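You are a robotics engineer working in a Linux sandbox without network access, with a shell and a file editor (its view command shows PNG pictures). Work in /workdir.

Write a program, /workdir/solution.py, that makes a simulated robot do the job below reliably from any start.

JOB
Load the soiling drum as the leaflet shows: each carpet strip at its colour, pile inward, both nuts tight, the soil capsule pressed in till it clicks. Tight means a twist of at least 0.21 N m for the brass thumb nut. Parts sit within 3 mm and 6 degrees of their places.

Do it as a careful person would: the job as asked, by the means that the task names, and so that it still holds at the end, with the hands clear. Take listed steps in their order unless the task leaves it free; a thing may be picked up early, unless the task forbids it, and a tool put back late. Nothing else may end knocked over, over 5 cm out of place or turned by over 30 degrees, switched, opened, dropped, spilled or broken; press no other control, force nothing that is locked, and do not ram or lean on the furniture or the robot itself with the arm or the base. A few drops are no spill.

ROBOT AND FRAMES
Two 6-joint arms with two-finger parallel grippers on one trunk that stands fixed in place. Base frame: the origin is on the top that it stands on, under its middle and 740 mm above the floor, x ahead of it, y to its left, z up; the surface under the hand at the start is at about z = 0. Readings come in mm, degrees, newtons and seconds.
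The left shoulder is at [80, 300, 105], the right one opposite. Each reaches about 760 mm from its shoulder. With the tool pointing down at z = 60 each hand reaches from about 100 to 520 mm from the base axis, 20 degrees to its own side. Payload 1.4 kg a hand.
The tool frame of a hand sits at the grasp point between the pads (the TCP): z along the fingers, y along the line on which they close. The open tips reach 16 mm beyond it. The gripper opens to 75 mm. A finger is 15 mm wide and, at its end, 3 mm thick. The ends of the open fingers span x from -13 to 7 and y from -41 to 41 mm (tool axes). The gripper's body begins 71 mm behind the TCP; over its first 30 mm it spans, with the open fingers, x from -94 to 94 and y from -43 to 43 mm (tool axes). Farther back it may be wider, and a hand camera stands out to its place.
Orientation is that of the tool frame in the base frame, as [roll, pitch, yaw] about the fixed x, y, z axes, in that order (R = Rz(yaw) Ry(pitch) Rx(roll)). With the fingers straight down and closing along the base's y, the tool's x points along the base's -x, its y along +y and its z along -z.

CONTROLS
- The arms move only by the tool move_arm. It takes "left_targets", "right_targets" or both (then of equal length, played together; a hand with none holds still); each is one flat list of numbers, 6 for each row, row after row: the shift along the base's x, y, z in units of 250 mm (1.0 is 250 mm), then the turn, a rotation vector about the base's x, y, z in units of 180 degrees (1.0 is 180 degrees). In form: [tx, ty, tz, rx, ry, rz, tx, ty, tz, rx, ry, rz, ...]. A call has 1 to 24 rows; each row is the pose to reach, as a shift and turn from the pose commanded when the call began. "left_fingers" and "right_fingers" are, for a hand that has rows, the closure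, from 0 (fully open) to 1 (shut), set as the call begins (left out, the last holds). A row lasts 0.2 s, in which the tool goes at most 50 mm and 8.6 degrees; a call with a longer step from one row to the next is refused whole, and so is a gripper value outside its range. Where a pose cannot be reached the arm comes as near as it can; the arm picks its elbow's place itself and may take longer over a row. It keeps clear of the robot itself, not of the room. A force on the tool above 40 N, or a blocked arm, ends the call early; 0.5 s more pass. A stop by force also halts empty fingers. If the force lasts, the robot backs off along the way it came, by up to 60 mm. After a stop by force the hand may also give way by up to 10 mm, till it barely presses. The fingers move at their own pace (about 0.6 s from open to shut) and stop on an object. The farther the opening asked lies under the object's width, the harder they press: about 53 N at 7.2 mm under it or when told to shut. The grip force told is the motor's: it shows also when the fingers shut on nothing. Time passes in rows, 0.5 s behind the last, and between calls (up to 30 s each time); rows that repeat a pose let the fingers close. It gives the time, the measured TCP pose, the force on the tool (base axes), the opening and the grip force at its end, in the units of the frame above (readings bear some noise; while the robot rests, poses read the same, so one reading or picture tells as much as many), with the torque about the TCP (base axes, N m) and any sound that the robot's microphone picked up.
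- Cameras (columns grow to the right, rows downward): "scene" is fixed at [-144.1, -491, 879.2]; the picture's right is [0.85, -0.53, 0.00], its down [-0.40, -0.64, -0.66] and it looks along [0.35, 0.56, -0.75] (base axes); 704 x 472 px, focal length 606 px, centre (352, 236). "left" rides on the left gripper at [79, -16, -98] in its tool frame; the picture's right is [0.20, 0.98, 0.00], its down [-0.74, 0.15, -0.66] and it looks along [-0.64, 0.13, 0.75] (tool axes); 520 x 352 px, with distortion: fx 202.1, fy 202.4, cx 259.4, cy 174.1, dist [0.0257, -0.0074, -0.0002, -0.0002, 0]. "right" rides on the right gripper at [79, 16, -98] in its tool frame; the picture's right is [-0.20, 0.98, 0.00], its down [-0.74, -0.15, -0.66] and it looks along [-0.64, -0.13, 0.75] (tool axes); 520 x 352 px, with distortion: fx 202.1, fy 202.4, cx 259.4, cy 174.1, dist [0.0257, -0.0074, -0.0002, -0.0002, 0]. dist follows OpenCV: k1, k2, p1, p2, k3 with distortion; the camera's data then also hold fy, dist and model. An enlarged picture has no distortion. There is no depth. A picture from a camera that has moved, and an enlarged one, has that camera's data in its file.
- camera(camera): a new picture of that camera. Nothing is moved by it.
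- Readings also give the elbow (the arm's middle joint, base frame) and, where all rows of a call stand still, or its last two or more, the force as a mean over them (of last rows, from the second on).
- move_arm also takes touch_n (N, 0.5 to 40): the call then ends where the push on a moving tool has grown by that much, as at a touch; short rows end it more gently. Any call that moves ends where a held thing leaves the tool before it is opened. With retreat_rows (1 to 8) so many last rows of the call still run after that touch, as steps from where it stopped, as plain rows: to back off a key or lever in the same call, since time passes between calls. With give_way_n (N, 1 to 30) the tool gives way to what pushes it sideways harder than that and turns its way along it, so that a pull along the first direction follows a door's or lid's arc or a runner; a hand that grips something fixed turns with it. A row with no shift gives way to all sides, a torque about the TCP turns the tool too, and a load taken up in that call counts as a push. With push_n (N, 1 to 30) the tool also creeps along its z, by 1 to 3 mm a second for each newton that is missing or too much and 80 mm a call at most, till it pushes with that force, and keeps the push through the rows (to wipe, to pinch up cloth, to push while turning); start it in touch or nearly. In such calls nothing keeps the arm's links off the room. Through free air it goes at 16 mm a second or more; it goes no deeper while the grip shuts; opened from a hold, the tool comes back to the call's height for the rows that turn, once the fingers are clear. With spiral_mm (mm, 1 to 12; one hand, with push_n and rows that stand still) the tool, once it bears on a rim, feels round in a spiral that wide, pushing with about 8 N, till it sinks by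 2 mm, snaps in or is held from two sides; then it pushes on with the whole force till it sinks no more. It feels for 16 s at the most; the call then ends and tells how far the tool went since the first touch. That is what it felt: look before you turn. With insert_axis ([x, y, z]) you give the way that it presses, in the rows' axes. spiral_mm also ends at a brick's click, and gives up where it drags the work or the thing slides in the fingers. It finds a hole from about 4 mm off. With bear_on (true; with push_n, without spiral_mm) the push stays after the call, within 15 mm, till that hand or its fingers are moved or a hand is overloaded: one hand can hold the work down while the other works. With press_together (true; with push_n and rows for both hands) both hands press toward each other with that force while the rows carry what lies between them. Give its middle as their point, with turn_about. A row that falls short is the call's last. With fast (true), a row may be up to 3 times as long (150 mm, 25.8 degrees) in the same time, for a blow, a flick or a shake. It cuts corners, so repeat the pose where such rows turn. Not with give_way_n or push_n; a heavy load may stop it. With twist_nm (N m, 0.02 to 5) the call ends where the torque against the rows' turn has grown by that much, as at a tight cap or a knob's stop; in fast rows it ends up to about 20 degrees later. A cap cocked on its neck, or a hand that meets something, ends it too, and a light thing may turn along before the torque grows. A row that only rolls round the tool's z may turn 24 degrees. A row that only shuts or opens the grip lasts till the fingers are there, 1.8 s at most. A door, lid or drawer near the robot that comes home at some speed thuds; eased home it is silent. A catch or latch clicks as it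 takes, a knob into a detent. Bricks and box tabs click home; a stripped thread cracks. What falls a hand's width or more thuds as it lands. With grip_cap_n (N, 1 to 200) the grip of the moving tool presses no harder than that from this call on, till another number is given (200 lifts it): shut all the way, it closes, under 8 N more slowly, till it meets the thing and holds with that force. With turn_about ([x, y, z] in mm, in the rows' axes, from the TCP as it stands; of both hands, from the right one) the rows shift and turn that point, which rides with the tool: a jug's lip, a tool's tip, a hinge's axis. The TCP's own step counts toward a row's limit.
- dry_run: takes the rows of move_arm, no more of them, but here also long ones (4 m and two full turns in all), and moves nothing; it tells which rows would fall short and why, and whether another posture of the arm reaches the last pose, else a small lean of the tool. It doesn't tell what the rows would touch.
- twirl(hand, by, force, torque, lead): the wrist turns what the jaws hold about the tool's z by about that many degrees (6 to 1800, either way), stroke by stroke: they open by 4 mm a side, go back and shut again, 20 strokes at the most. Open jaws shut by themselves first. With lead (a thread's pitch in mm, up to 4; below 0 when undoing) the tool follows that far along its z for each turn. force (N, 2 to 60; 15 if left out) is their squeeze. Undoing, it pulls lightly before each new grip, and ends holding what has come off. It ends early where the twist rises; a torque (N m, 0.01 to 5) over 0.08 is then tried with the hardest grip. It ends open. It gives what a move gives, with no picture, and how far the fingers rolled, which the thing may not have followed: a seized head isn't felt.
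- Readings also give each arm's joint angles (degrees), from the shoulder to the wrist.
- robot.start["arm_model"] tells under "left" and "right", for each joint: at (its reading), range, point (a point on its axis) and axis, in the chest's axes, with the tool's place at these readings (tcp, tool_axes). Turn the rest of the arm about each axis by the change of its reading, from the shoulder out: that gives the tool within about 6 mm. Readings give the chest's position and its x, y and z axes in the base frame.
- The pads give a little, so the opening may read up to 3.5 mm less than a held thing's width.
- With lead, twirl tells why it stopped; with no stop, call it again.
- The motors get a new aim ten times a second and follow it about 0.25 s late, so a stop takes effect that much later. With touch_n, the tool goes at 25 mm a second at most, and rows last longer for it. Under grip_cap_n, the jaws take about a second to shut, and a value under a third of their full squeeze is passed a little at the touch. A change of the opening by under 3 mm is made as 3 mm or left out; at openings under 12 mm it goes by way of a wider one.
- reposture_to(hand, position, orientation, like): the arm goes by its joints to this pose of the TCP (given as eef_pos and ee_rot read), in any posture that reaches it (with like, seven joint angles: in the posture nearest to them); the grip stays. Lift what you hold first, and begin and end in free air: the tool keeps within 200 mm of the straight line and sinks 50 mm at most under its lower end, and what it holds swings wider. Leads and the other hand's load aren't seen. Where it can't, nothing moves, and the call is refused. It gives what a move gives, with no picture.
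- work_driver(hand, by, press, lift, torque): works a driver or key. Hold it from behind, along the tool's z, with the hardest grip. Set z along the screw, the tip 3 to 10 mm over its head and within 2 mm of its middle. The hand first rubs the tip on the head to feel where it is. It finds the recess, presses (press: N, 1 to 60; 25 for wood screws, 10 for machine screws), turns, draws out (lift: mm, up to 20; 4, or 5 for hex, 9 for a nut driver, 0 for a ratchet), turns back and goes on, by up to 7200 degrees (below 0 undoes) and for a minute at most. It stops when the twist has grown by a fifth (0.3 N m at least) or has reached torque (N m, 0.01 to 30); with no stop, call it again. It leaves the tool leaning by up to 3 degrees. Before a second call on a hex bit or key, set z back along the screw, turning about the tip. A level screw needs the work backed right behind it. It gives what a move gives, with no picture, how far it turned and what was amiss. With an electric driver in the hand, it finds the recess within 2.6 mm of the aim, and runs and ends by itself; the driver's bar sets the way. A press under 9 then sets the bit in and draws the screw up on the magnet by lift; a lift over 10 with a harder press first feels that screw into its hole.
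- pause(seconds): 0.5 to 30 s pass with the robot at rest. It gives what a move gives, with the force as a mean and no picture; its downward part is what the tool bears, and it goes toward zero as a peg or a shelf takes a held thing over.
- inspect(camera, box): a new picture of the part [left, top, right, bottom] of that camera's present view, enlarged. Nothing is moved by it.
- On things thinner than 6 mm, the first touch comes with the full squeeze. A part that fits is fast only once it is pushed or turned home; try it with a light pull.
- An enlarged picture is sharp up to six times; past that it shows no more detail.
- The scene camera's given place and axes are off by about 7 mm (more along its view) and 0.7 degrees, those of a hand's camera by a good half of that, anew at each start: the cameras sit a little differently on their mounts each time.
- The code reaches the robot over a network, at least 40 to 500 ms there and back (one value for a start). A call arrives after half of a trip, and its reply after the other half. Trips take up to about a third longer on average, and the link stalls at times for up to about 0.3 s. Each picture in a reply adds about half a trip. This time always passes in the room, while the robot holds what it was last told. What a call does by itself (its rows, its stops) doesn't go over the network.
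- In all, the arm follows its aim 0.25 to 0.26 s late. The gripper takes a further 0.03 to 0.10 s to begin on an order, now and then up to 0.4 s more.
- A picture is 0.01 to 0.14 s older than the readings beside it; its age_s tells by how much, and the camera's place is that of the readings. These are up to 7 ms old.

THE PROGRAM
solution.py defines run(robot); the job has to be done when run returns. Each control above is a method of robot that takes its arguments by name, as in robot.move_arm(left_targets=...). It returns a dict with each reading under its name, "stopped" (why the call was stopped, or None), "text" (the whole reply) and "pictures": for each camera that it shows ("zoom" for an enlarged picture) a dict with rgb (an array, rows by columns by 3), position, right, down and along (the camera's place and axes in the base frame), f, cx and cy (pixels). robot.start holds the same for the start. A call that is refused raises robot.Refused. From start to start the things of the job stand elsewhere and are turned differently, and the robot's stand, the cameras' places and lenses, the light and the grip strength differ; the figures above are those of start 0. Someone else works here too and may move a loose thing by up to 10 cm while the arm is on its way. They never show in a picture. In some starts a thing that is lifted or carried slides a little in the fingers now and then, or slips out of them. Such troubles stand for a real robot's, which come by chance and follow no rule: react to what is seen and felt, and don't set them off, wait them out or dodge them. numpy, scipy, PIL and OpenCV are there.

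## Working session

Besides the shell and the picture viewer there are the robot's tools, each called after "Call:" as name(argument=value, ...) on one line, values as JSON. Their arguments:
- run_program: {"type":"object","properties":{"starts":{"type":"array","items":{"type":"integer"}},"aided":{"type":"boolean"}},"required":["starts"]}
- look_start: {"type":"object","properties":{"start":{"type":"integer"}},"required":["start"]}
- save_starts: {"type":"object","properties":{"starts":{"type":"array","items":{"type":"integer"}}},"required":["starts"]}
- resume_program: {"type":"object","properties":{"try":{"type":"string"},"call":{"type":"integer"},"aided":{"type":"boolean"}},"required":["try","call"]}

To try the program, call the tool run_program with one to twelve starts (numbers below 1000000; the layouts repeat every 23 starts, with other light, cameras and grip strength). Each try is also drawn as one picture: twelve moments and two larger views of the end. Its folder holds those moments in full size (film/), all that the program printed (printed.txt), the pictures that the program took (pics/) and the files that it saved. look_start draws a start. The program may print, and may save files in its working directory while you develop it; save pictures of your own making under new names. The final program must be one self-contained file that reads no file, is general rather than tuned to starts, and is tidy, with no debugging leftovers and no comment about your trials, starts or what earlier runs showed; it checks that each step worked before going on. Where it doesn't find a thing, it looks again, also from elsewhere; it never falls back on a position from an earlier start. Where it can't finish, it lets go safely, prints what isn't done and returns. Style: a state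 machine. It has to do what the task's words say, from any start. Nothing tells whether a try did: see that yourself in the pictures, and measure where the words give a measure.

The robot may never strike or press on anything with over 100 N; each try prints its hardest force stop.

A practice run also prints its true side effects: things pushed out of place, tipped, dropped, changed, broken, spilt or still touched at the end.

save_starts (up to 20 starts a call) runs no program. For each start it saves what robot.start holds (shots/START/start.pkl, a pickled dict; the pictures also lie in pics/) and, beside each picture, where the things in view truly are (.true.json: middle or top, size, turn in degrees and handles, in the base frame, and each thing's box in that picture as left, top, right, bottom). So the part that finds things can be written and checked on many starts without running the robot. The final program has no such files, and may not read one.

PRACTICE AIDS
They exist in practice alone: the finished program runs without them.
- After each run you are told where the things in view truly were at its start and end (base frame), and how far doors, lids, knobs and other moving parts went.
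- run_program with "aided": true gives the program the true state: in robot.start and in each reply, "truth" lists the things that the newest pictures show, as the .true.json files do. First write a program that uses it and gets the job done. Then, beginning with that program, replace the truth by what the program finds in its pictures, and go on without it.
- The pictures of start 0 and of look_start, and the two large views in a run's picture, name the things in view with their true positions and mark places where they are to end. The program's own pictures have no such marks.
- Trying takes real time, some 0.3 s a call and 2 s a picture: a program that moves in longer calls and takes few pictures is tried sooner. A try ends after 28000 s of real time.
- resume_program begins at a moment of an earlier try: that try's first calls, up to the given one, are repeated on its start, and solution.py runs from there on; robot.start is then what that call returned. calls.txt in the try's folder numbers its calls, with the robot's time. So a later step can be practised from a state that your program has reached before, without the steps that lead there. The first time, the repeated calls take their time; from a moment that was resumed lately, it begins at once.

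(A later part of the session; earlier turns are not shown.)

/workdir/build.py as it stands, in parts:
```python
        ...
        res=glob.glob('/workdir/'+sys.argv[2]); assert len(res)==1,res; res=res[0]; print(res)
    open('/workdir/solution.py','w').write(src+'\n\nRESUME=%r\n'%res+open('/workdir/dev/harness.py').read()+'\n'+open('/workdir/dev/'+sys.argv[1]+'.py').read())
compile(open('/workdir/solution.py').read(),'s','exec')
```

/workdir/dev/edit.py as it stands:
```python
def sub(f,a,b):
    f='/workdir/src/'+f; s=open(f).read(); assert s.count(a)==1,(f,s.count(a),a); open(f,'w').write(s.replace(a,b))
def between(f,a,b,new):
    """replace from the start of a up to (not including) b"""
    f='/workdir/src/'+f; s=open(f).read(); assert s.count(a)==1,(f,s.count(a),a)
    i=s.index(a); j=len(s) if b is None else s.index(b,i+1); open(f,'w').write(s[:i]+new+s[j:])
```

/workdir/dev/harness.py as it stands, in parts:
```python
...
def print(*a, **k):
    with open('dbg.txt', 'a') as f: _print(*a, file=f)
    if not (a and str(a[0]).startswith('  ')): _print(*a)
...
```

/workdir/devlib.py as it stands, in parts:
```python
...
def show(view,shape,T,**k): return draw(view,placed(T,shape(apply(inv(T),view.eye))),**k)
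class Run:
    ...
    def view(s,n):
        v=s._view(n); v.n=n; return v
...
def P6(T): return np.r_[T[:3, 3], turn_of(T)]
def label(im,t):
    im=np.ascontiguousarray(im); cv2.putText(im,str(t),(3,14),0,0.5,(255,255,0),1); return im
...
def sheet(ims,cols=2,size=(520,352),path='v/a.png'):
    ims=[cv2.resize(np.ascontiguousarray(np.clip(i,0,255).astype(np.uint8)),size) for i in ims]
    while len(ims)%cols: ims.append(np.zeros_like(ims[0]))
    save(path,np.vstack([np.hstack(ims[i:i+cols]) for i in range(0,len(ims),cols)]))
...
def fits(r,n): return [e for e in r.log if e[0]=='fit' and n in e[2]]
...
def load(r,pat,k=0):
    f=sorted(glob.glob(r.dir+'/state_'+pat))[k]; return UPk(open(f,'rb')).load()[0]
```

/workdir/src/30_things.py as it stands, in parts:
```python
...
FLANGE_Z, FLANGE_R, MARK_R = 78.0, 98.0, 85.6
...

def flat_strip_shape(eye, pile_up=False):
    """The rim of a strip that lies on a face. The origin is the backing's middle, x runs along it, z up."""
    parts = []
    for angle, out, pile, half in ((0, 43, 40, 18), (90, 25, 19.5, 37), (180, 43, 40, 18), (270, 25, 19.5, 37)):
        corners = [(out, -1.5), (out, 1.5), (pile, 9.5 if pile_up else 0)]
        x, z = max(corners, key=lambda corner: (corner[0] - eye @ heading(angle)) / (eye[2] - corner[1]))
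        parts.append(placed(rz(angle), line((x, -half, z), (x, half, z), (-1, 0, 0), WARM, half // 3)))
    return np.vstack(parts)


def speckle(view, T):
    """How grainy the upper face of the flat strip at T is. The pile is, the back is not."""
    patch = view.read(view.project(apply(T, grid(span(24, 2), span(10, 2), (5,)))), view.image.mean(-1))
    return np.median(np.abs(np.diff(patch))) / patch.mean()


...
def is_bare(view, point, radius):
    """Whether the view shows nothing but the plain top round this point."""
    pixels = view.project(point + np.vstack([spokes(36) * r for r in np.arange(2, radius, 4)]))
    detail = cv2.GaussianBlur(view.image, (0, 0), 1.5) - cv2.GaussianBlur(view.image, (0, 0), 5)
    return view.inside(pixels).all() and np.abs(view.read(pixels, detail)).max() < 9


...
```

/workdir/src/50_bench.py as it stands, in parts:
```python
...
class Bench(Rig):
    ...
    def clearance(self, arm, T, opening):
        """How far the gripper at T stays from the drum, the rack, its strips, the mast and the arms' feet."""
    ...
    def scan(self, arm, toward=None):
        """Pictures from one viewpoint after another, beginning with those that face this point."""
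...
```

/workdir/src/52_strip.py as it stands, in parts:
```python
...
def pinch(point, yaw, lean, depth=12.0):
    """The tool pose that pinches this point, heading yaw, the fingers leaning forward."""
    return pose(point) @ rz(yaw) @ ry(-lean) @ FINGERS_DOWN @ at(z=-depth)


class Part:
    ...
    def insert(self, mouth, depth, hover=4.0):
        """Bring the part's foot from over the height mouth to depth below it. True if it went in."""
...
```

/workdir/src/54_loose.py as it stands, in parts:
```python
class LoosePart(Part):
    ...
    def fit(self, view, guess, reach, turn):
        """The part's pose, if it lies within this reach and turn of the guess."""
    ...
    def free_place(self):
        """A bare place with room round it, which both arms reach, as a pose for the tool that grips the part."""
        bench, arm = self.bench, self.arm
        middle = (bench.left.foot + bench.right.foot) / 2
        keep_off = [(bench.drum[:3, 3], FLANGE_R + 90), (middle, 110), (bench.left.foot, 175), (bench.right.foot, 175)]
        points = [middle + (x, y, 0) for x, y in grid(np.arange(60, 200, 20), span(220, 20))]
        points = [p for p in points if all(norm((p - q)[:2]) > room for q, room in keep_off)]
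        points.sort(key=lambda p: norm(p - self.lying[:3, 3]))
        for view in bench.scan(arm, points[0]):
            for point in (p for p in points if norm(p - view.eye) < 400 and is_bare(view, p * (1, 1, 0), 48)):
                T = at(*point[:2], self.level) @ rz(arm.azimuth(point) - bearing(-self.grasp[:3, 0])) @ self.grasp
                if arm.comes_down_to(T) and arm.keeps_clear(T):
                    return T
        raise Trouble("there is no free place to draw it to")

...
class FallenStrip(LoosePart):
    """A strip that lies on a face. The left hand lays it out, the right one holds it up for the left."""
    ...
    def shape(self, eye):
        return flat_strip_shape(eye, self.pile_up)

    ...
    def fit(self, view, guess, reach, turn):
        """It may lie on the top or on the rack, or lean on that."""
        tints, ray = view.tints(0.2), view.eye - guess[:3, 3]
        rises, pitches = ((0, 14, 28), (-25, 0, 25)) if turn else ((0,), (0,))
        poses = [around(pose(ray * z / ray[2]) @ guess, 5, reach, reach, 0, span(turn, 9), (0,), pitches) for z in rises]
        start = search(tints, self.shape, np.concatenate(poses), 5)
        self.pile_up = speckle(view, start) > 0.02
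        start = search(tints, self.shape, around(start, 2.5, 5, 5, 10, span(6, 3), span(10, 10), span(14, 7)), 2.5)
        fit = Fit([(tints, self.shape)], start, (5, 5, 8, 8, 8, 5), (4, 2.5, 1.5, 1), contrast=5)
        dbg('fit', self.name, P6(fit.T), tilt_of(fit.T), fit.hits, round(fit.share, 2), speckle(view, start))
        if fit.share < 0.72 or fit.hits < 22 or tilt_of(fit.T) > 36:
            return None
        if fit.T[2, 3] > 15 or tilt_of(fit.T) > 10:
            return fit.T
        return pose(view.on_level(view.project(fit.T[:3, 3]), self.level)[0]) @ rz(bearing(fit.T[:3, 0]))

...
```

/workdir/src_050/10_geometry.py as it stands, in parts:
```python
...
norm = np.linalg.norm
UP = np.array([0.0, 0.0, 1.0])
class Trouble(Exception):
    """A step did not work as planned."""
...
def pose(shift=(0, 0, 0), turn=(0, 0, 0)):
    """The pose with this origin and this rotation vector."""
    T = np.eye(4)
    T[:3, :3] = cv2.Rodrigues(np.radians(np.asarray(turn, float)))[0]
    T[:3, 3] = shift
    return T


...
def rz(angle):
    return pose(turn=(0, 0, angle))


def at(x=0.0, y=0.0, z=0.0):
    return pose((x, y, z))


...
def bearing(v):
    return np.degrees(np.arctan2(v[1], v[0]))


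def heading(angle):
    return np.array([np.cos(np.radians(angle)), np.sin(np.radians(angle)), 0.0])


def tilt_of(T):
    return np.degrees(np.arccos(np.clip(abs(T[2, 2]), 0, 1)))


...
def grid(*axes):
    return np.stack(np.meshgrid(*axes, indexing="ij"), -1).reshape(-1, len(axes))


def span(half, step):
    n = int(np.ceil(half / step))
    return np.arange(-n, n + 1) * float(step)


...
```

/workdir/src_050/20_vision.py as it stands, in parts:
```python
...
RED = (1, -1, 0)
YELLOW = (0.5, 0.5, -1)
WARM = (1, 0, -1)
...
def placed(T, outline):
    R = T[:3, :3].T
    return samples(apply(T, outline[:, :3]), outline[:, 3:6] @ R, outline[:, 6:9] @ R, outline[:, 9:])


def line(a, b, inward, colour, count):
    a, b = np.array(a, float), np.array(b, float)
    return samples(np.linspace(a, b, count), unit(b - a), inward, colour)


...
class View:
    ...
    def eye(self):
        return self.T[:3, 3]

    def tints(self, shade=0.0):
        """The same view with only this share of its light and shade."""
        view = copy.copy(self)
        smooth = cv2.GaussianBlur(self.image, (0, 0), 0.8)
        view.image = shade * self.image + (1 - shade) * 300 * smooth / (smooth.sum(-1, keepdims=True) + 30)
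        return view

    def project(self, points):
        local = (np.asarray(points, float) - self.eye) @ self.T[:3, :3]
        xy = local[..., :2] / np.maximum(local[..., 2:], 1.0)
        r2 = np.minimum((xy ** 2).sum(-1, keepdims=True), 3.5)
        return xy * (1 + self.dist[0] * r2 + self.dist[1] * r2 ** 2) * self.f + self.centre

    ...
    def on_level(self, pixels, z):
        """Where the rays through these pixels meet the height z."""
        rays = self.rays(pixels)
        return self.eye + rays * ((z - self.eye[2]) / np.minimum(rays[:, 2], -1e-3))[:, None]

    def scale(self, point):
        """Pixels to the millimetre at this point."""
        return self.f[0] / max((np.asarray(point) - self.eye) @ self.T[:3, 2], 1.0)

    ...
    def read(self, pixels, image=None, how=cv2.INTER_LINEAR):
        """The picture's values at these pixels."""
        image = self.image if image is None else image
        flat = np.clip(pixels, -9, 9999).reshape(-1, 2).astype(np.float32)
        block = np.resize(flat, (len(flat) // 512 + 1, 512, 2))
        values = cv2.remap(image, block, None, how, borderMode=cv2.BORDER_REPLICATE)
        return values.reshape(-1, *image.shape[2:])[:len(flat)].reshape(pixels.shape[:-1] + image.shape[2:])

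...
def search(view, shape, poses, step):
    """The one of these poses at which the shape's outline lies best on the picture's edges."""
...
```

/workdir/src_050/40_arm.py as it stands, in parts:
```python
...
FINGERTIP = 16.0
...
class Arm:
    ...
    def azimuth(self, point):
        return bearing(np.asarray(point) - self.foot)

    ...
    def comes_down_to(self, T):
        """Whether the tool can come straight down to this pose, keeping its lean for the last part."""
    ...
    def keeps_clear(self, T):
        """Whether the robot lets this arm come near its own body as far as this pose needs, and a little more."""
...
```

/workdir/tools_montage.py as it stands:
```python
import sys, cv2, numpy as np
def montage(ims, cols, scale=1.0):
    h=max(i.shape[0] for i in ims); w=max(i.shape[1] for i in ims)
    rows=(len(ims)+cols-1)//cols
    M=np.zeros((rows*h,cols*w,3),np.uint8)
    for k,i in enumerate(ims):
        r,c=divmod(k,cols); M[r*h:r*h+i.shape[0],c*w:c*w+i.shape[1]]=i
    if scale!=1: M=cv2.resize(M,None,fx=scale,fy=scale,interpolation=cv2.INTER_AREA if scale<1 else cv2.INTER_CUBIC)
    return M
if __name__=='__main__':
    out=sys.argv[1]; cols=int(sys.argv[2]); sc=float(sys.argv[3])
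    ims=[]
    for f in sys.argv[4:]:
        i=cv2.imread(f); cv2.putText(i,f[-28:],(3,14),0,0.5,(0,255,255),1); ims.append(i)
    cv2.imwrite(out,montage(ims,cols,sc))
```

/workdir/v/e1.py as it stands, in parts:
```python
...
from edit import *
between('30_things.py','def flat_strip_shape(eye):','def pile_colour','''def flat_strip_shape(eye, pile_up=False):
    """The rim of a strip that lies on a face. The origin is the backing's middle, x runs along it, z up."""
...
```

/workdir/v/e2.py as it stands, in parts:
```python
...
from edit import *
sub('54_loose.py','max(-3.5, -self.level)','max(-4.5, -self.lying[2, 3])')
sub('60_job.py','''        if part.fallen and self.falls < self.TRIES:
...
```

View /workdir/v/a.png

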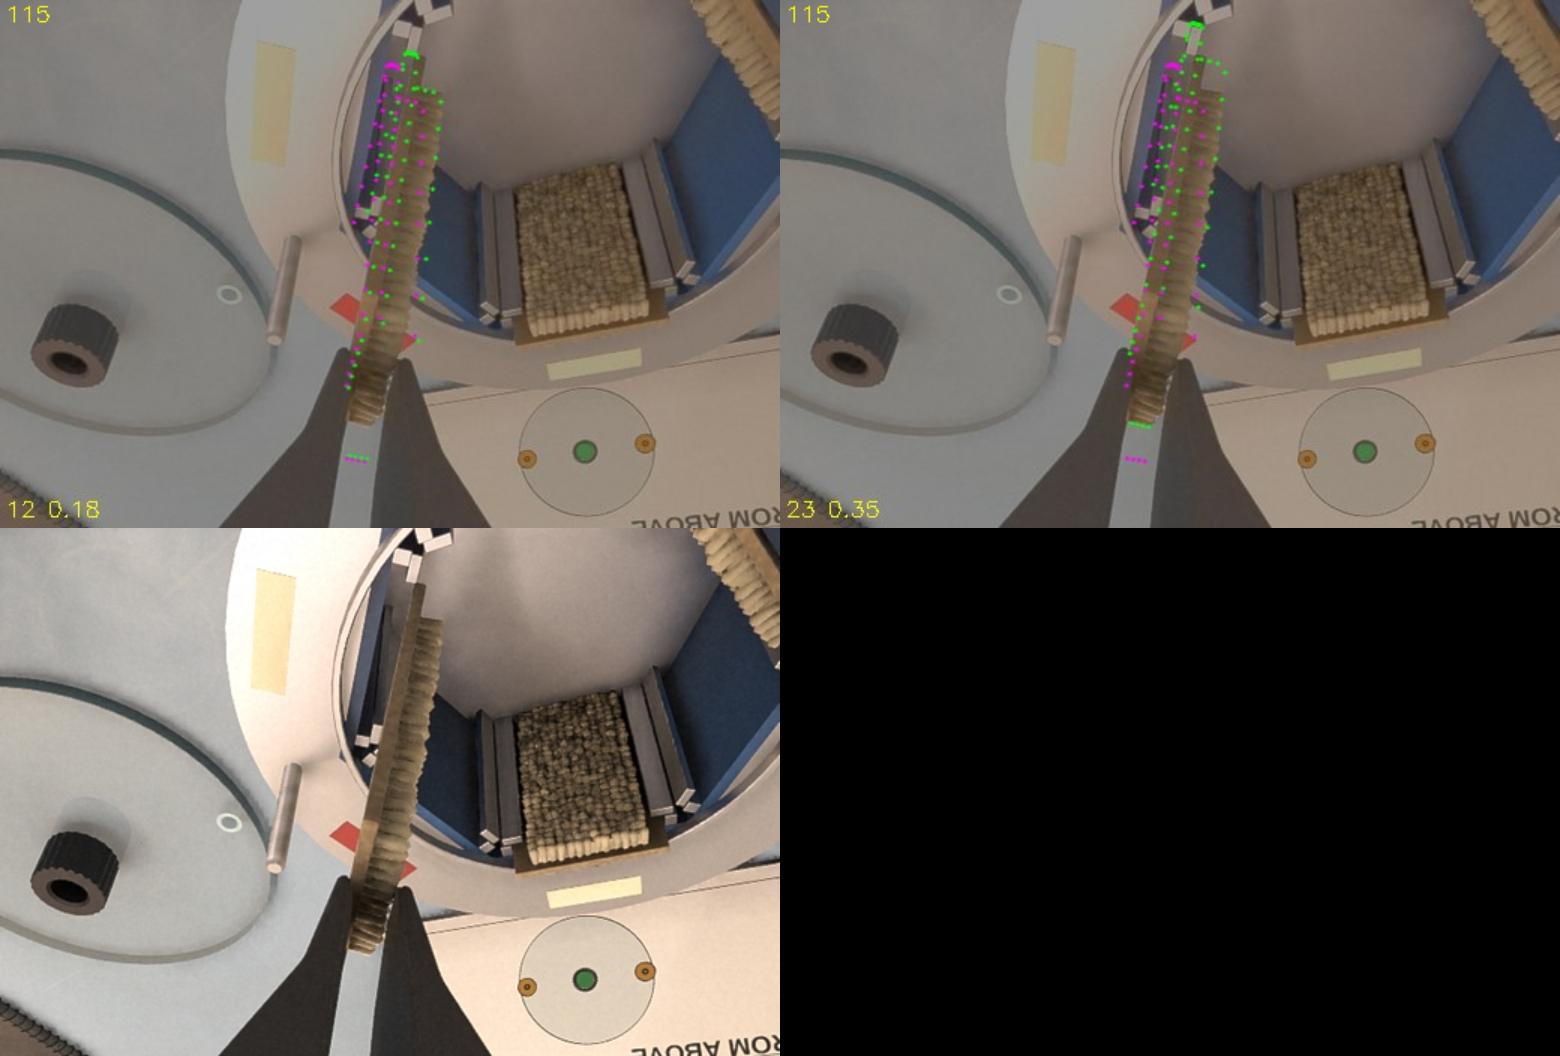

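```bash
cd /workdir && cat > v/free.py <<'E'
from devlib import *
for s,k in ((433,0),(437,0),(437,-1)):
    r=Run('054_start%d'%s)
    job=load(r,'*draw_out*',k); p=job.part; bench,arm=job.bench,p.arm
    n0=int(sorted(glob.glob(r.dir+'/state_*draw_out*'))[k].split('_')[-3])
    middle = (bench.left.foot + bench.right.foot) / 2
    keep_off = [(bench.drum[:3, 3], FLANGE_R + 90), (middle, 110), (bench.left.foot, 175), (bench.right.foot, 175)]
    points = [middle + (x, y, 0) for x, y in grid(np.arange(60, 200, 20), span(220, 20))]
    points = [p_ for p_ in points if all(norm((p_ - q)[:2]) > room for q, room in keep_off)]
    print(s,n0,len(points),P6(bench.drum)[:2],bench.left.foot,bench.right.foot,tilt_of(p.grasp))
    views=[r.view(n) for n in r.meta if n0<n<n0+22]
    bare=[q for q in points if any(norm(q-v.eye)<400 and is_bare(v,q*(1,1,0),48) for v in views)]
    print(' bare',[tuple(q[:2].round().astype(int).tolist()) for q in bare])
    for q in bare:
        T = at(*q[:2], p.level) @ rz(arm.azimuth(q) - bearing(-p.grasp[:3, 0])) @ p.grasp
        print('  ',int(arm.comes_down_to(T)),end='')
    print()
    if s==437 and k==0: sheet([label(v.image,v.n) for v in views[:6]],3)
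E
rm -f v/a.png; python3 -c "exec(open('v/free.py').read())"
```

```text
433 223 39 [293.83 130.07] [ 40.46 303.88   0.  ] [  74.37 -294.27    0.  ] 7.999999999999981
 bare []

437 84 38 [294.09 110.11] [ 53.41 292.62   0.  ] [  86.84 -309.43    0.  ] 25.999999999999996
 bare []

437 208 38 [294.09 110.11] [ 53.41 292.62   0.  ] [  86.84 -309.43    0.  ] 25.999999999999996
 bare []
```

View /workdir/v/a.png

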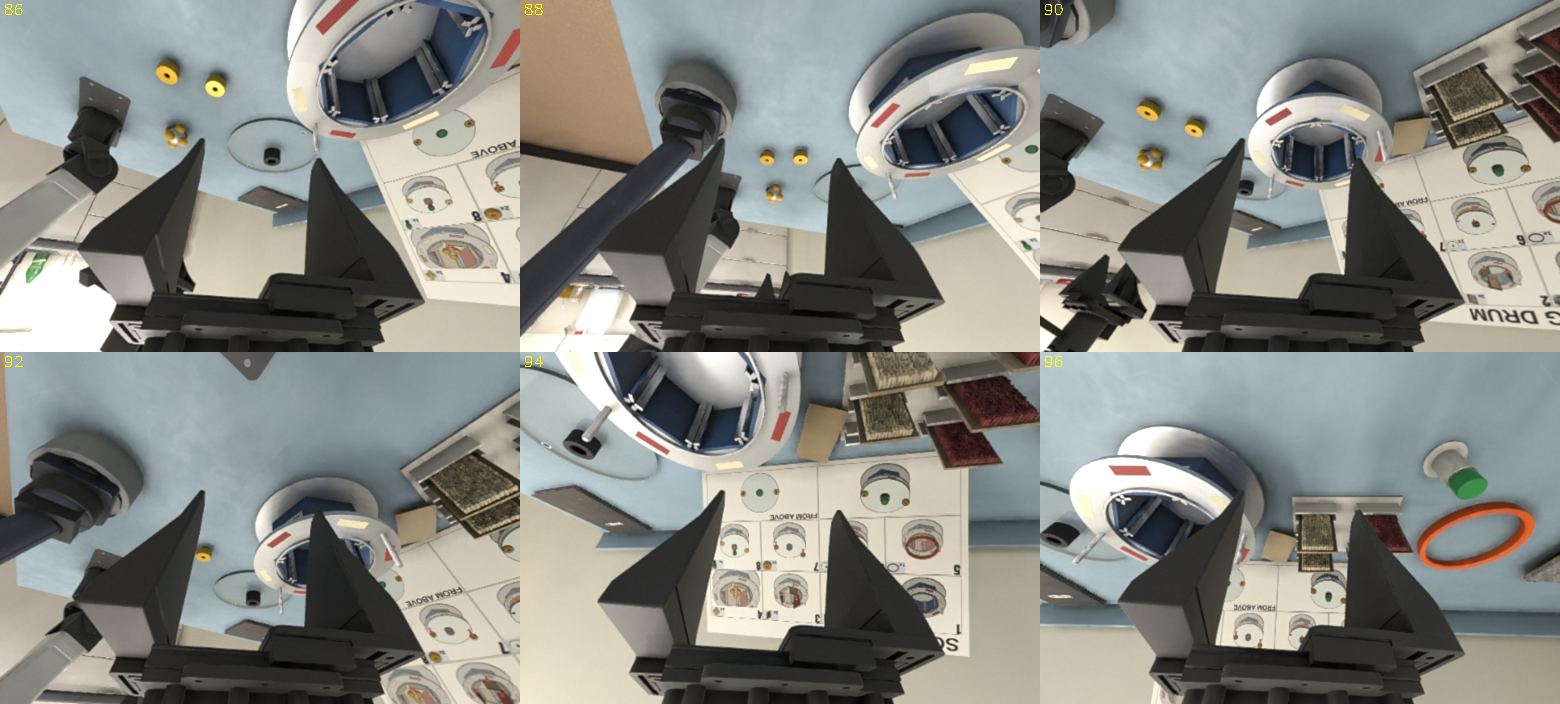

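```bash
cd /workdir && cat > v/free.py <<'E'
from devlib import *
for s,k in ((433,0),(437,0)):
    r=Run('054_start%d'%s)
    job=load(r,'*draw_out*',k); p=job.part; bench,arm=job.bench,p.arm
    n0=int(sorted(glob.glob(r.dir+'/state_*draw_out*'))[k].split('_')[-3])
    middle = (bench.left.foot + bench.right.foot) / 2
    views=[r.view(n) for n in r.meta if n0<n<n0+22]
    print(s,'mast',np.mean([a.foot - a.root for a in (bench.left, bench.right)], 0),middle)
    for x in range(260,0,-20):
        row=''
        for y in range(220,-221,-20):
            q=middle+(x,y,0)
            bare=any(norm(q-v.eye)<400 and is_bare(v,q*(1,1,0),48) for v in views)
            T = at(*q[:2], p.level) @ rz(arm.azimuth(q) - bearing(-p.grasp[:3, 0])) @ p.grasp
            l=arm.comes_down_to(T) and bench.clearance(arm,T,68)>5
            R=bench.right
            T2=pinch(q*(1,1,0)+UP*2,bearing(-T[:3,0])+180,8,FINGERTIP); T3=pinch(q*(1,1,0)+UP*2,bearing(-T[:3,0]),8,FINGERTIP)
            rr=any(R.comes_down_to(t) and bench.clearance(R,t,68)>5 for t in (T2,T3))
            row+=('B' if bare else '.')+('l' if l else '.')+('r' if rr else '.')+' '
        print('%3d'%x,row)
E
python3 -c "exec(open('v/free.py').read())"
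```

```text
433 mast [-2.58  5.01  0.  ] [57.42  4.81  0.  ]
260 ... ... ... ... ... ... ... ... ... ... ... ... ... ... ... .lr .lr .lr ..r ..r ..r ..r ..r 
240 ... ... ... ... ... ... ... ... ... ... ... ... ... ... .l. .lr .lr .lr ..r ..r ..r ..r ..r 
220 ... ... ... ... ... ... ... ... ... ... ... ... ... .l. .l. .lr .lr .lr .lr ..r ..r ..r ..r 
200 ... ... ... ... ... ... ... ... ... ... ... ... ... .l. .l. .lr .lr .lr .lr .lr ..r ..r ..r 
180 ... ... ... ... ... ... ... ... ... ... ... ... ... .l. .lr .lr .lr .lr .lr .lr ..r ..r ..r 
160 ... ... ... ... ... ... ... ... ... ... ... ... ... .l. .lr .lr .lr .lr .lr .lr ..r ..r ..r 
140 ... ... ... ... ... ... ... ... ... ... ... ... .l. .lr .lr .lr .lr .lr .lr .lr .lr ..r ..r 
120 B.. ... ... ... ... ... ... ... ... ... ... .lr .lr .lr .lr .lr .lr .lr .lr .lr ..r ..r ..r 
100 B.. B.. B.. ... ... ... ... ... B.. .lr .lr .lr .lr .lr .lr .lr .lr .lr .lr ..r ..r ..r ... 
 80 ... ... B.. B.r B.r B.. B.. Blr Blr Blr .lr .lr .lr .lr .lr .lr .lr .lr ..r ... ... ... ... 
 60 ... ... ... B.r B.r Blr Blr Blr Blr Blr Blr Blr Blr Blr Blr .lr .lr .lr ... ... ... ... ... 
 40 ... ... ... ... B.r B.r Blr Blr Blr B.. ... ... ... ... Blr Blr Blr .lr ... ... ... ... ... 
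 20 ... ... ... ... B.r B.r Blr B.r ... ... ... ... ... ... ... .l. Bl. Blr .l. ... ... ... ... 
437 mast [10.02 -8.41  0.  ] [70.12 -8.41  0.  ]
260 ... ... ... ... ... ... ... ... ... ... ... ... ... ... ... .lr .lr .lr .lr .lr .lr ..r ..r 
240 ... ... ... ... ... ... ... ... ... ... ... ... ... ... ... .l. .lr .lr .lr .lr .lr ..r ..r 
220 ... ... ... ... ... ... ... ... ... ... ... ... ... ... .l. .l. .lr .lr .lr .lr .lr .lr ..r 
200 ... ... ... ... ... ... ... ... ... ... ... ... ... .l. .l. .l. .lr .lr .lr .lr .lr .lr ..r 
180 ... ... ... ... ... ... ... ... ... ... ... ... ... .l. .l. .lr .lr .lr .lr .lr .lr .lr .lr 
160 ... ... ... ... ... ... ... ... ... ... ... ... ... .l. .l. .lr .lr .lr .lr .lr .lr .lr .lr 
140 ... ... ... ... ... ... ... ... ... ... ... ... .l. .l. .lr .lr .lr .lr .lr .lr .lr .lr ..r 
120 ... ... ... ... ... ... ... ... ... ... ... ... .l. .l. .lr .lr .lr .lr .lr .lr ..r ..r ..r 
100 B.. B.. ... ... ... ... ... ... ... ... B.. .lr .lr .lr .lr .lr .lr .lr .lr ..r ..r ..r ... 
 80 B.. B.. B.. B.. ... ... ... ... B.. Blr Blr .lr .lr .lr .lr .lr .lr .lr ..r ... ... ... ... 
 60 ... ... ... B.r B.r B.r Blr Blr Blr Blr Blr Blr .lr .lr .lr .lr .lr .lr ... ... ... ... ... 
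 40 ... ... ... B.. B.r Blr Blr Blr Blr Bl. B.. B.. ... .l. ..r ..r ..r ... ... ... ... ... ... 
 20 ... ... ... ... B.r Blr .lr B.r B.. B.. ... ... ... ... ... ... ... ..r ... ... ... ... ... 
```

```bash
cd /workdir && grep -l "== draw_out" runs/0[3-5]*/dbg.txt | sed 's/runs\///; s/\/.*//' | tr '\n' ' '; python3 - <<'E'
import sys; sys.path.insert(0,'dev')
from edit import *
between('54_loose.py','''        keep_off = [(bench.drum[:3, 3], FLANGE_R + 90)''','''        raise Trouble("there is no free place''','''        keep_off = [(bench.drum[:3, 3], FLANGE_R + 55), (middle, 70), (bench.left.foot, 165), (bench.right.foot, 165)]

        def room(point):
            return min(norm((point - other)[:2]) - radius for other, radius in keep_off)

        points = [middle + (x, y, 0) for x, y in grid(np.arange(60, 200, 20), span(220, 20))]
        points = sorted((p for p in points if room(p) > 0), key=lambda p: -min(room(p), 50))
        for view in bench.scan(arm, points[0]):
            for point in (p for p in points if norm(p - view.eye) < 400 and is_bare(view, p * (1, 1, 0), 48)):
                T = at(*point[:2], self.level) @ rz(arm.azimuth(point) - bearing(-self.grasp[:3, 0])) @ self.grasp
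                if bench.clearance(arm, T, self.opening) > 5 and arm.comes_down_to(T) and arm.keeps_clear(T):
                    return T
''')
E
grep -n "def free_place" -A22 src/54_loose.py; cat dev/edit.py
```

```text
034_start113 035_start120 035_start123 035_start130 035_start133 036_start135 036_start136 037_start146 037_start153 048_start156 048_start18 049_start401 049_start402 049_start406 049_start407 049_start409 053_start428 054_start433 054_start436 054_start437 054_start438 054_start439 107:    def free_place(self):
108-        """A bare place with room round it, which both arms reach, as a pose for the tool that grips the part."""
109-        bench, arm = self.bench, self.arm
110-        middle = (bench.left.foot + bench.right.foot) / 2
111-        keep_off = [(bench.drum[:3, 3], FLANGE_R + 55), (middle, 70), (bench.left.foot, 165), (bench.right.foot, 165)]
112-
113-        def room(point):
114-            return min(norm((point - other)[:2]) - radius for other, radius in keep_off)
115-
116-        points = [middle + (x, y, 0) for x, y in grid(np.arange(60, 200, 20), span(220, 20))]
117-        points = sorted((p for p in points if room(p) > 0), key=lambda p: -min(room(p), 50))
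118-        for view in bench.scan(arm, points[0]):
119-            for point in (p for p in points if norm(p - view.eye) < 400 and is_bare(view, p * (1, 1, 0), 48)):
120-                T = at(*point[:2], self.level) @ rz(arm.azimuth(point) - bearing(-self.grasp[:3, 0])) @ self.grasp
121-                if bench.clearance(arm, T, self.opening) > 5 and arm.comes_down_to(T) and arm.keeps_clear(T):
122-                    return T
123-        raise Trouble("there is no free place to draw it to")
124-
125-    def draw_out(self):
126-        place = self.free_place()
127-        dbg('place', P6(place)[:3])
128-        self.pick()
129-        self.picked_at = place
def sub(f,a,b):
    f='/workdir/src/'+f; s=open(f).read(); assert s.count(a)==1,(f,s.count(a),a); open(f,'w').write(s.replace(a,b))
def between(f,a,b,new):
    """replace from the start of a up to (not including) b"""
    f='/workdir/src/'+f; s=open(f).read(); assert s.count(a)==1,(f,s.count(a),a)
    i=s.index(a); j=len(s) if b is None else s.index(b,i+1); open(f,'w').write(s[:i]+new+s[j:])
```

```bash
cd /workdir && python3 - <<'E'
import sys; sys.path.insert(0,'dev')
from edit import *
sub('54_loose.py','(middle, 70), (bench.left.foot, 165), (bench.right.foot, 165)]','(middle, 75), (bench.left.foot, 140), (bench.right.foot, 140)]')
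sub('54_loose.py','''        points = sorted((p for p in points if room(p) > 0), key=lambda p: -min(room(p), 50))
''','''        points = sorted((p for p in points if room(p) > 0),
                        key=lambda p: (-min(room(p), 35), norm(p - self.lying[:3, 3])))
''')
E
cat > v/flat4.py <<'E'
from devlib import *
import devlib,sys
devlib.dbg=lambda *a:None
cases=pickle.load(open('v/cases.pkl','rb'))
want={'053_start428':[109,120,143,150,187],'054_start433':[222,249,255,261],'054_start435':[150,168],'054_start436':[212,221,240,247],'054_start437':[81,110],'054_start438':[184,193,195,243,261,263],'054_start439':[105,114,116],'054_start440':[200,219],'054_start441':[229,248]}
class B: 
    left=right=None
class S: 
    bench=B; name='s'; lying=None
for name,ns in want.items():
    r=Run(name)
    for n in ns:
        v=r.view(n); e=fits(r,n)[-1]; T0=e[4]
        c=[c for c in cases if c[0]==name and c[1]==n]
        close=v.eye[2]<215 and v.scale(T0[:3,3])>1
        S.colour='red' if name[-3:] in('433','435','438','440','441') else 'cream'
        f=FallenStrip(S)
        guess=at(*v.on_level(v.project(T0[:3,3]),9.5)[0])@at(5,-4)
        T=f.fit(v,guess,20,90)
        print(name,n,'old',P6(T0).round(),round(e[6],2),'new',None if T is None else P6(T).round(),f.pile_up)
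E
python3 - <<'E'
import sys; sys.path.insert(0,'/workdir/dev')
from edit import *
sub('30_things.py','(-1, 0, 0), WARM, half // 3)))','(-1, 0, 0), YELLOW, half // 3)))')
sub('54_loose.py','speckle(view, start) > 0.02','speckle(view, start) > 0.06')
E
python3 -c "exec(open('v/flat4.py').read())"
```

```text
053_start428 109 old [391. 296.  29.  -2.  -4.  -0.] 0.92 new None True
053_start428 120 old [392. 296.  27.  -0.   2.   1.] 0.92 new None True
053_start428 143 old [ 99. 110.  -1.  -1.   3. -75.] 0.97 new [ 99. 112.   1.   0.   0. -75.] True
053_start428 150 old [101. 115.   0.  -0.  -1. -76.] 0.97 new [101. 114.   2.   0.   0. -76.] True
053_start428 187 old [151.  72.  -1.  -1.  -1. -75.] 1.0 new [151.  70.   2.   0.   0. -75.] True
054_start433 222 old [342. 399.  25.   1.   7.   4.] 0.81 new [336. 398.  27.  -0.   1.   3.] True
054_start433 249 old [356. 398.   5. -10.   1.   4.] 0.79 new [329. 398.  47.  -0.  -5.   3.] True
054_start433 255 old [362. 405.  -3.  -0.  -5.   3.] 0.83 new [329. 398.  47.  -1.  -4.   3.] True
054_start433 261 old [356. 398.   4. -10.   0.   3.] 0.79 new [329. 398.  47.  -0.  -5.   3.] True
054_start435 150 old [421. 423.  13.  -8.   2. -25.] 0.97 new [422. 425.   9.   0.   0. -25.] False
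054_start435 168 old [420. 422.  13. -13.   2. -25.] 0.97 new [422. 426.  10.   0.   0. -25.] False
054_start436 212 old [391. 302.  31.  -1.   1.   2.] 0.86 new [392. 302.  30.  -0.   1.   2.] True
054_start436 221 old [396. 301.  28.  -0.   1.   3.] 0.94 new None True
054_start436 240 old [232. -60.  -1.   1.   2. -64.] 0.97 new [232. -58.   2.   0.   0. -64.] True
054_start436 247 old [230. -61.   1.  -1.  -1. -64.] 1.0 new [230. -61.   2.   0.   0. -64.] True
054_start437 81 old [404. 225.  13.   8.   1. -17.] 0.89 new [408. 224.  10.   0.   0. -17.] False
054_start437 110 old [405. 225.  12.   6.   1. -16.] 0.97 new [406. 225.  10.   0.   0. -16.] False
054_start438 184 old [439. 411.  18.   3.  13. -21.] 0.8 new None False
054_start438 193 old [436. 411.  19.   3.  12. -21.] 0.92 new [436. 411.  19.   3.  12. -21.] False
054_start438 195 old [435. 412.  18.   3.  17. -21.] 0.75 new [436. 411.  19.   2.  12. -21.] False
054_start438 243 old [443. 414.   9.   3.   9. -15.] 0.74 new None False
054_start438 261 old [436. 412.  18.   1.   8. -16.] 0.92 new [436. 412.  18.   1.   8. -16.] False
054_start438 263 old [434. 412.  17.   0.  13. -17.] 0.72 new [437. 412.  16.   0.   7. -16.] False
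054_start439 105 old [408. 268.  27.   1.   0.  -4.] 0.92 new None True
054_start439 114 old [403. 269.  29.  -1.   1.  -4.] 0.97 new None True
054_start439 116 old [403. 269.  28.   1.   1.  -4.] 0.94 new None True
054_start440 200 old [348. 377.   9. -12.  -2.   5.] 0.75 new [328. 367.  26.  -1.  -0.   6.] True
054_start440 219 old [346. 377.   9. -12.  -1.   5.] 0.69 new [321. 364.  36. -10.   6.   7.] True
054_start441 229 old [360. 364.  14.  -2.  -2.  -5.] 0.92 new [349. 362.  24.   0.   0.  -5.] True
054_start441 248 old [359. 365.  14.  -2.  -1.  -5.] 0.94 new [347. 362.  26.  -1.   1.  -4.] True
```

```bash
cd /workdir && python3 - <<'E'
import sys; sys.path.insert(0,'/workdir/dev')
from edit import *
between('30_things.py','def flat_strip_shape','def speckle','''def flat_strip_shape(eye, face):
    """A strip that lies with its back or its cream or red pile up. The origin is the backing's middle, x runs along it."""
    parts = []
    for angle, back, pile, half in ((0, 43, 40, 18), (90, 25, 19.5, 37), (180, 43, 40, 18), (270, 25, 19.5, 37)):
        corners = {"back": [(back, -1.5), (back, 1.5)], "cream": [(back, -1.5), (back, 1.5), (pile, 9.5)],
                   "red": [(pile, 1.5), (pile, 9.5)]}[face]
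        x, z = max(corners, key=lambda corner: (corner[0] - eye @ heading(angle)) / (eye[2] - corner[1]))
        edge = line((x, -half, z), (x, half, z), (-1, 0, 0), RED if face == "red" else WARM, half // 3)
        parts.append(placed(rz(angle), edge))
    return np.vstack(parts)


''')
sub('54_loose.py','return flat_strip_shape(eye, self.pile_up)','return flat_strip_shape(eye, self.strip.colour if self.pile_up else "back")')
sub('54_loose.py','''        start = search(tints, self.shape, np.concatenate(poses), 5)
        self.pile_up = speckle(view, start) > 0.06
''','''        for _ in range(2):
            start = search(tints, self.shape, np.concatenate(poses), 5)
            self.pile_up = speckle(view, start) > 0.06
''')
E
python3 -c "exec(open('v/flat4.py').read())"
```

```text
053_start428 109 old [391. 296.  29.  -2.  -4.  -0.] 0.92 new None True
053_start428 120 old [392. 296.  27.  -0.   2.   1.] 0.92 new [392. 296.  27.  -0.   2.   1.] True
053_start428 143 old [ 99. 110.  -1.  -1.   3. -75.] 0.97 new [ 99. 111.   1.   0.   0. -75.] True
053_start428 150 old [101. 115.   0.  -0.  -1. -76.] 0.97 new [101. 114.   2.   0.   0. -76.] True
053_start428 187 old [151.  72.  -1.  -1.  -1. -75.] 1.0 new [151.  70.   2.   0.   0. -75.] True
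054_start433 222 old [342. 399.  25.   1.   7.   4.] 0.81 new [346. 401.  17.  -1.  -1.   3.] True
054_start433 249 old [356. 398.   5. -10.   1.   4.] 0.79 new [344. 398.  19.  -3.  -0.   3.] True
054_start433 255 old [362. 405.  -3.  -0.  -5.   3.] 0.83 new [342. 398.  20.  -2.  -1.   3.] True
054_start433 261 old [356. 398.   4. -10.   0.   3.] 0.79 new [343. 398.  21.  -3.   2.   3.] True
054_start435 150 old [421. 423.  13.  -8.   2. -25.] 0.97 new [422. 425.  10.   0.   0. -25.] False
054_start435 168 old [420. 422.  13. -13.   2. -25.] 0.97 new [422. 426.  10.   0.   0. -25.] False
054_start436 212 old [391. 302.  31.  -1.   1.   2.] 0.86 new None True
054_start436 221 old [396. 301.  28.  -0.   1.   3.] 0.94 new None True
054_start436 240 old [232. -60.  -1.   1.   2. -64.] 0.97 new [232. -58.   2.   0.   0. -64.] True
054_start436 247 old [230. -61.   1.  -1.  -1. -64.] 1.0 new [230. -61.   2.   0.   0. -64.] True
054_start437 81 old [404. 225.  13.   8.   1. -17.] 0.89 new [407. 225.  10.   0.   0. -17.] False
054_start437 110 old [405. 225.  12.   6.   1. -16.] 0.97 new [406. 225.   9.   0.   0. -16.] False
054_start438 184 old [439. 411.  18.   3.  13. -21.] 0.8 new None False
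054_start438 193 old [436. 411.  19.   3.  12. -21.] 0.92 new [436. 411.  19.   3.  12. -21.] False
054_start438 195 old [435. 412.  18.   3.  17. -21.] 0.75 new [436. 411.  19.   2.  12. -21.] False
054_start438 243 old [443. 414.   9.   3.   9. -15.] 0.74 new None False
054_start438 261 old [436. 412.  18.   1.   8. -16.] 0.92 new [436. 412.  18.   1.   8. -16.] False
054_start438 263 old [434. 412.  17.   0.  13. -17.] 0.72 new [437. 412.  16.   0.   7. -16.] False
054_start439 105 old [408. 268.  27.   1.   0.  -4.] 0.92 new [408. 268.  27.   0.   0.  -4.] True
054_start439 114 old [403. 269.  29.  -1.   1.  -4.] 0.97 new [404. 268.  28.   3.   1.  -4.] True
054_start439 116 old [403. 269.  28.   1.   1.  -4.] 0.94 new [403. 269.  28.   2.   1.  -4.] True
054_start440 200 old [348. 377.   9. -12.  -2.   5.] 0.75 new [338. 370.  17.  -2.  -2.   5.] True
054_start440 219 old [346. 377.   9. -12.  -1.   5.] 0.69 new [338. 369.  16.  -3.  -2.   5.] True
054_start441 229 old [360. 364.  14.  -2.  -2.  -5.] 0.92 new [358. 364.  16.  -4.  -2.  -6.] True
054_start441 248 old [359. 365.  14.  -2.  -1.  -5.] 0.94 new [357. 365.  16.  -5.  -2.  -6.] True
```

```bash
cd /workdir && cat > v/flat5.py <<'E'
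from devlib import *
class B: 
    left=right=None
class S: 
    bench=B; name='s'; lying=None
ims=[]
for name,n in (('053_start428',109),('054_start436',212),('054_start436',221),('054_start438',184),('054_start438',243),('054_start441',229)):
    r=Run(name); v=r.view(n); e=fits(r,n)[-1]; T0=e[4]
    S.colour='red' if name[-3:] in('433','435','438','440','441') else 'cream'
    f=FallenStrip(S)
    guess=at(*v.on_level(v.project(T0[:3,3]),9.5)[0])@at(5,-4)
    got=[]
    import devlib
    devlib.dbg=lambda *a:got.append(a)
    T=f.fit(v,guess,20,90); a=got[-1]; print(a[2:])
    ims.append(label(show(v.tints(0.2),f.shape,pose(a[2][:3],a[2][3:]),sc=1),n))
sheet(ims,3)
E
rm -f v/a.png; python3 -c "exec(open('v/flat5.py').read())"
```

```text
(array([422.96, 296.75,  30.23,  -7.08,  36.05,  16.12]), np.float64(36.61259322684291), 17, np.float64(0.47), np.float32(0.13192332))
(array([421.63, 303.23,  31.07,  -1.4 ,  27.47,   1.03]), np.float64(27.50090476113212), 21, np.float64(0.58), np.float32(0.16786993))
(array([416.7 , 301.27,  30.19,   5.06,  31.04,   8.5 ]), np.float64(31.4208402813904), 22, np.float64(0.61), np.float32(0.1528842))
(array([460.39, 412.93,   2.89, -13.5 ,  24.41,  59.16]), np.float64(26.63954999424791), 22, np.float64(0.61), np.float32(0.008187703))
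(array([439.13, 408.46,  19.97,  -0.4 ,  13.25, -12.06]), np.float64(13.230819272871601), 20, np.float64(0.65), np.float32(0.0090586655))
(array([357.9 , 364.26,  15.8 ,  -3.97,  -1.69,  -6.06]), np.float64(4.30835030034981), 31, np.float64(0.86), np.float32(0.1677054))
```

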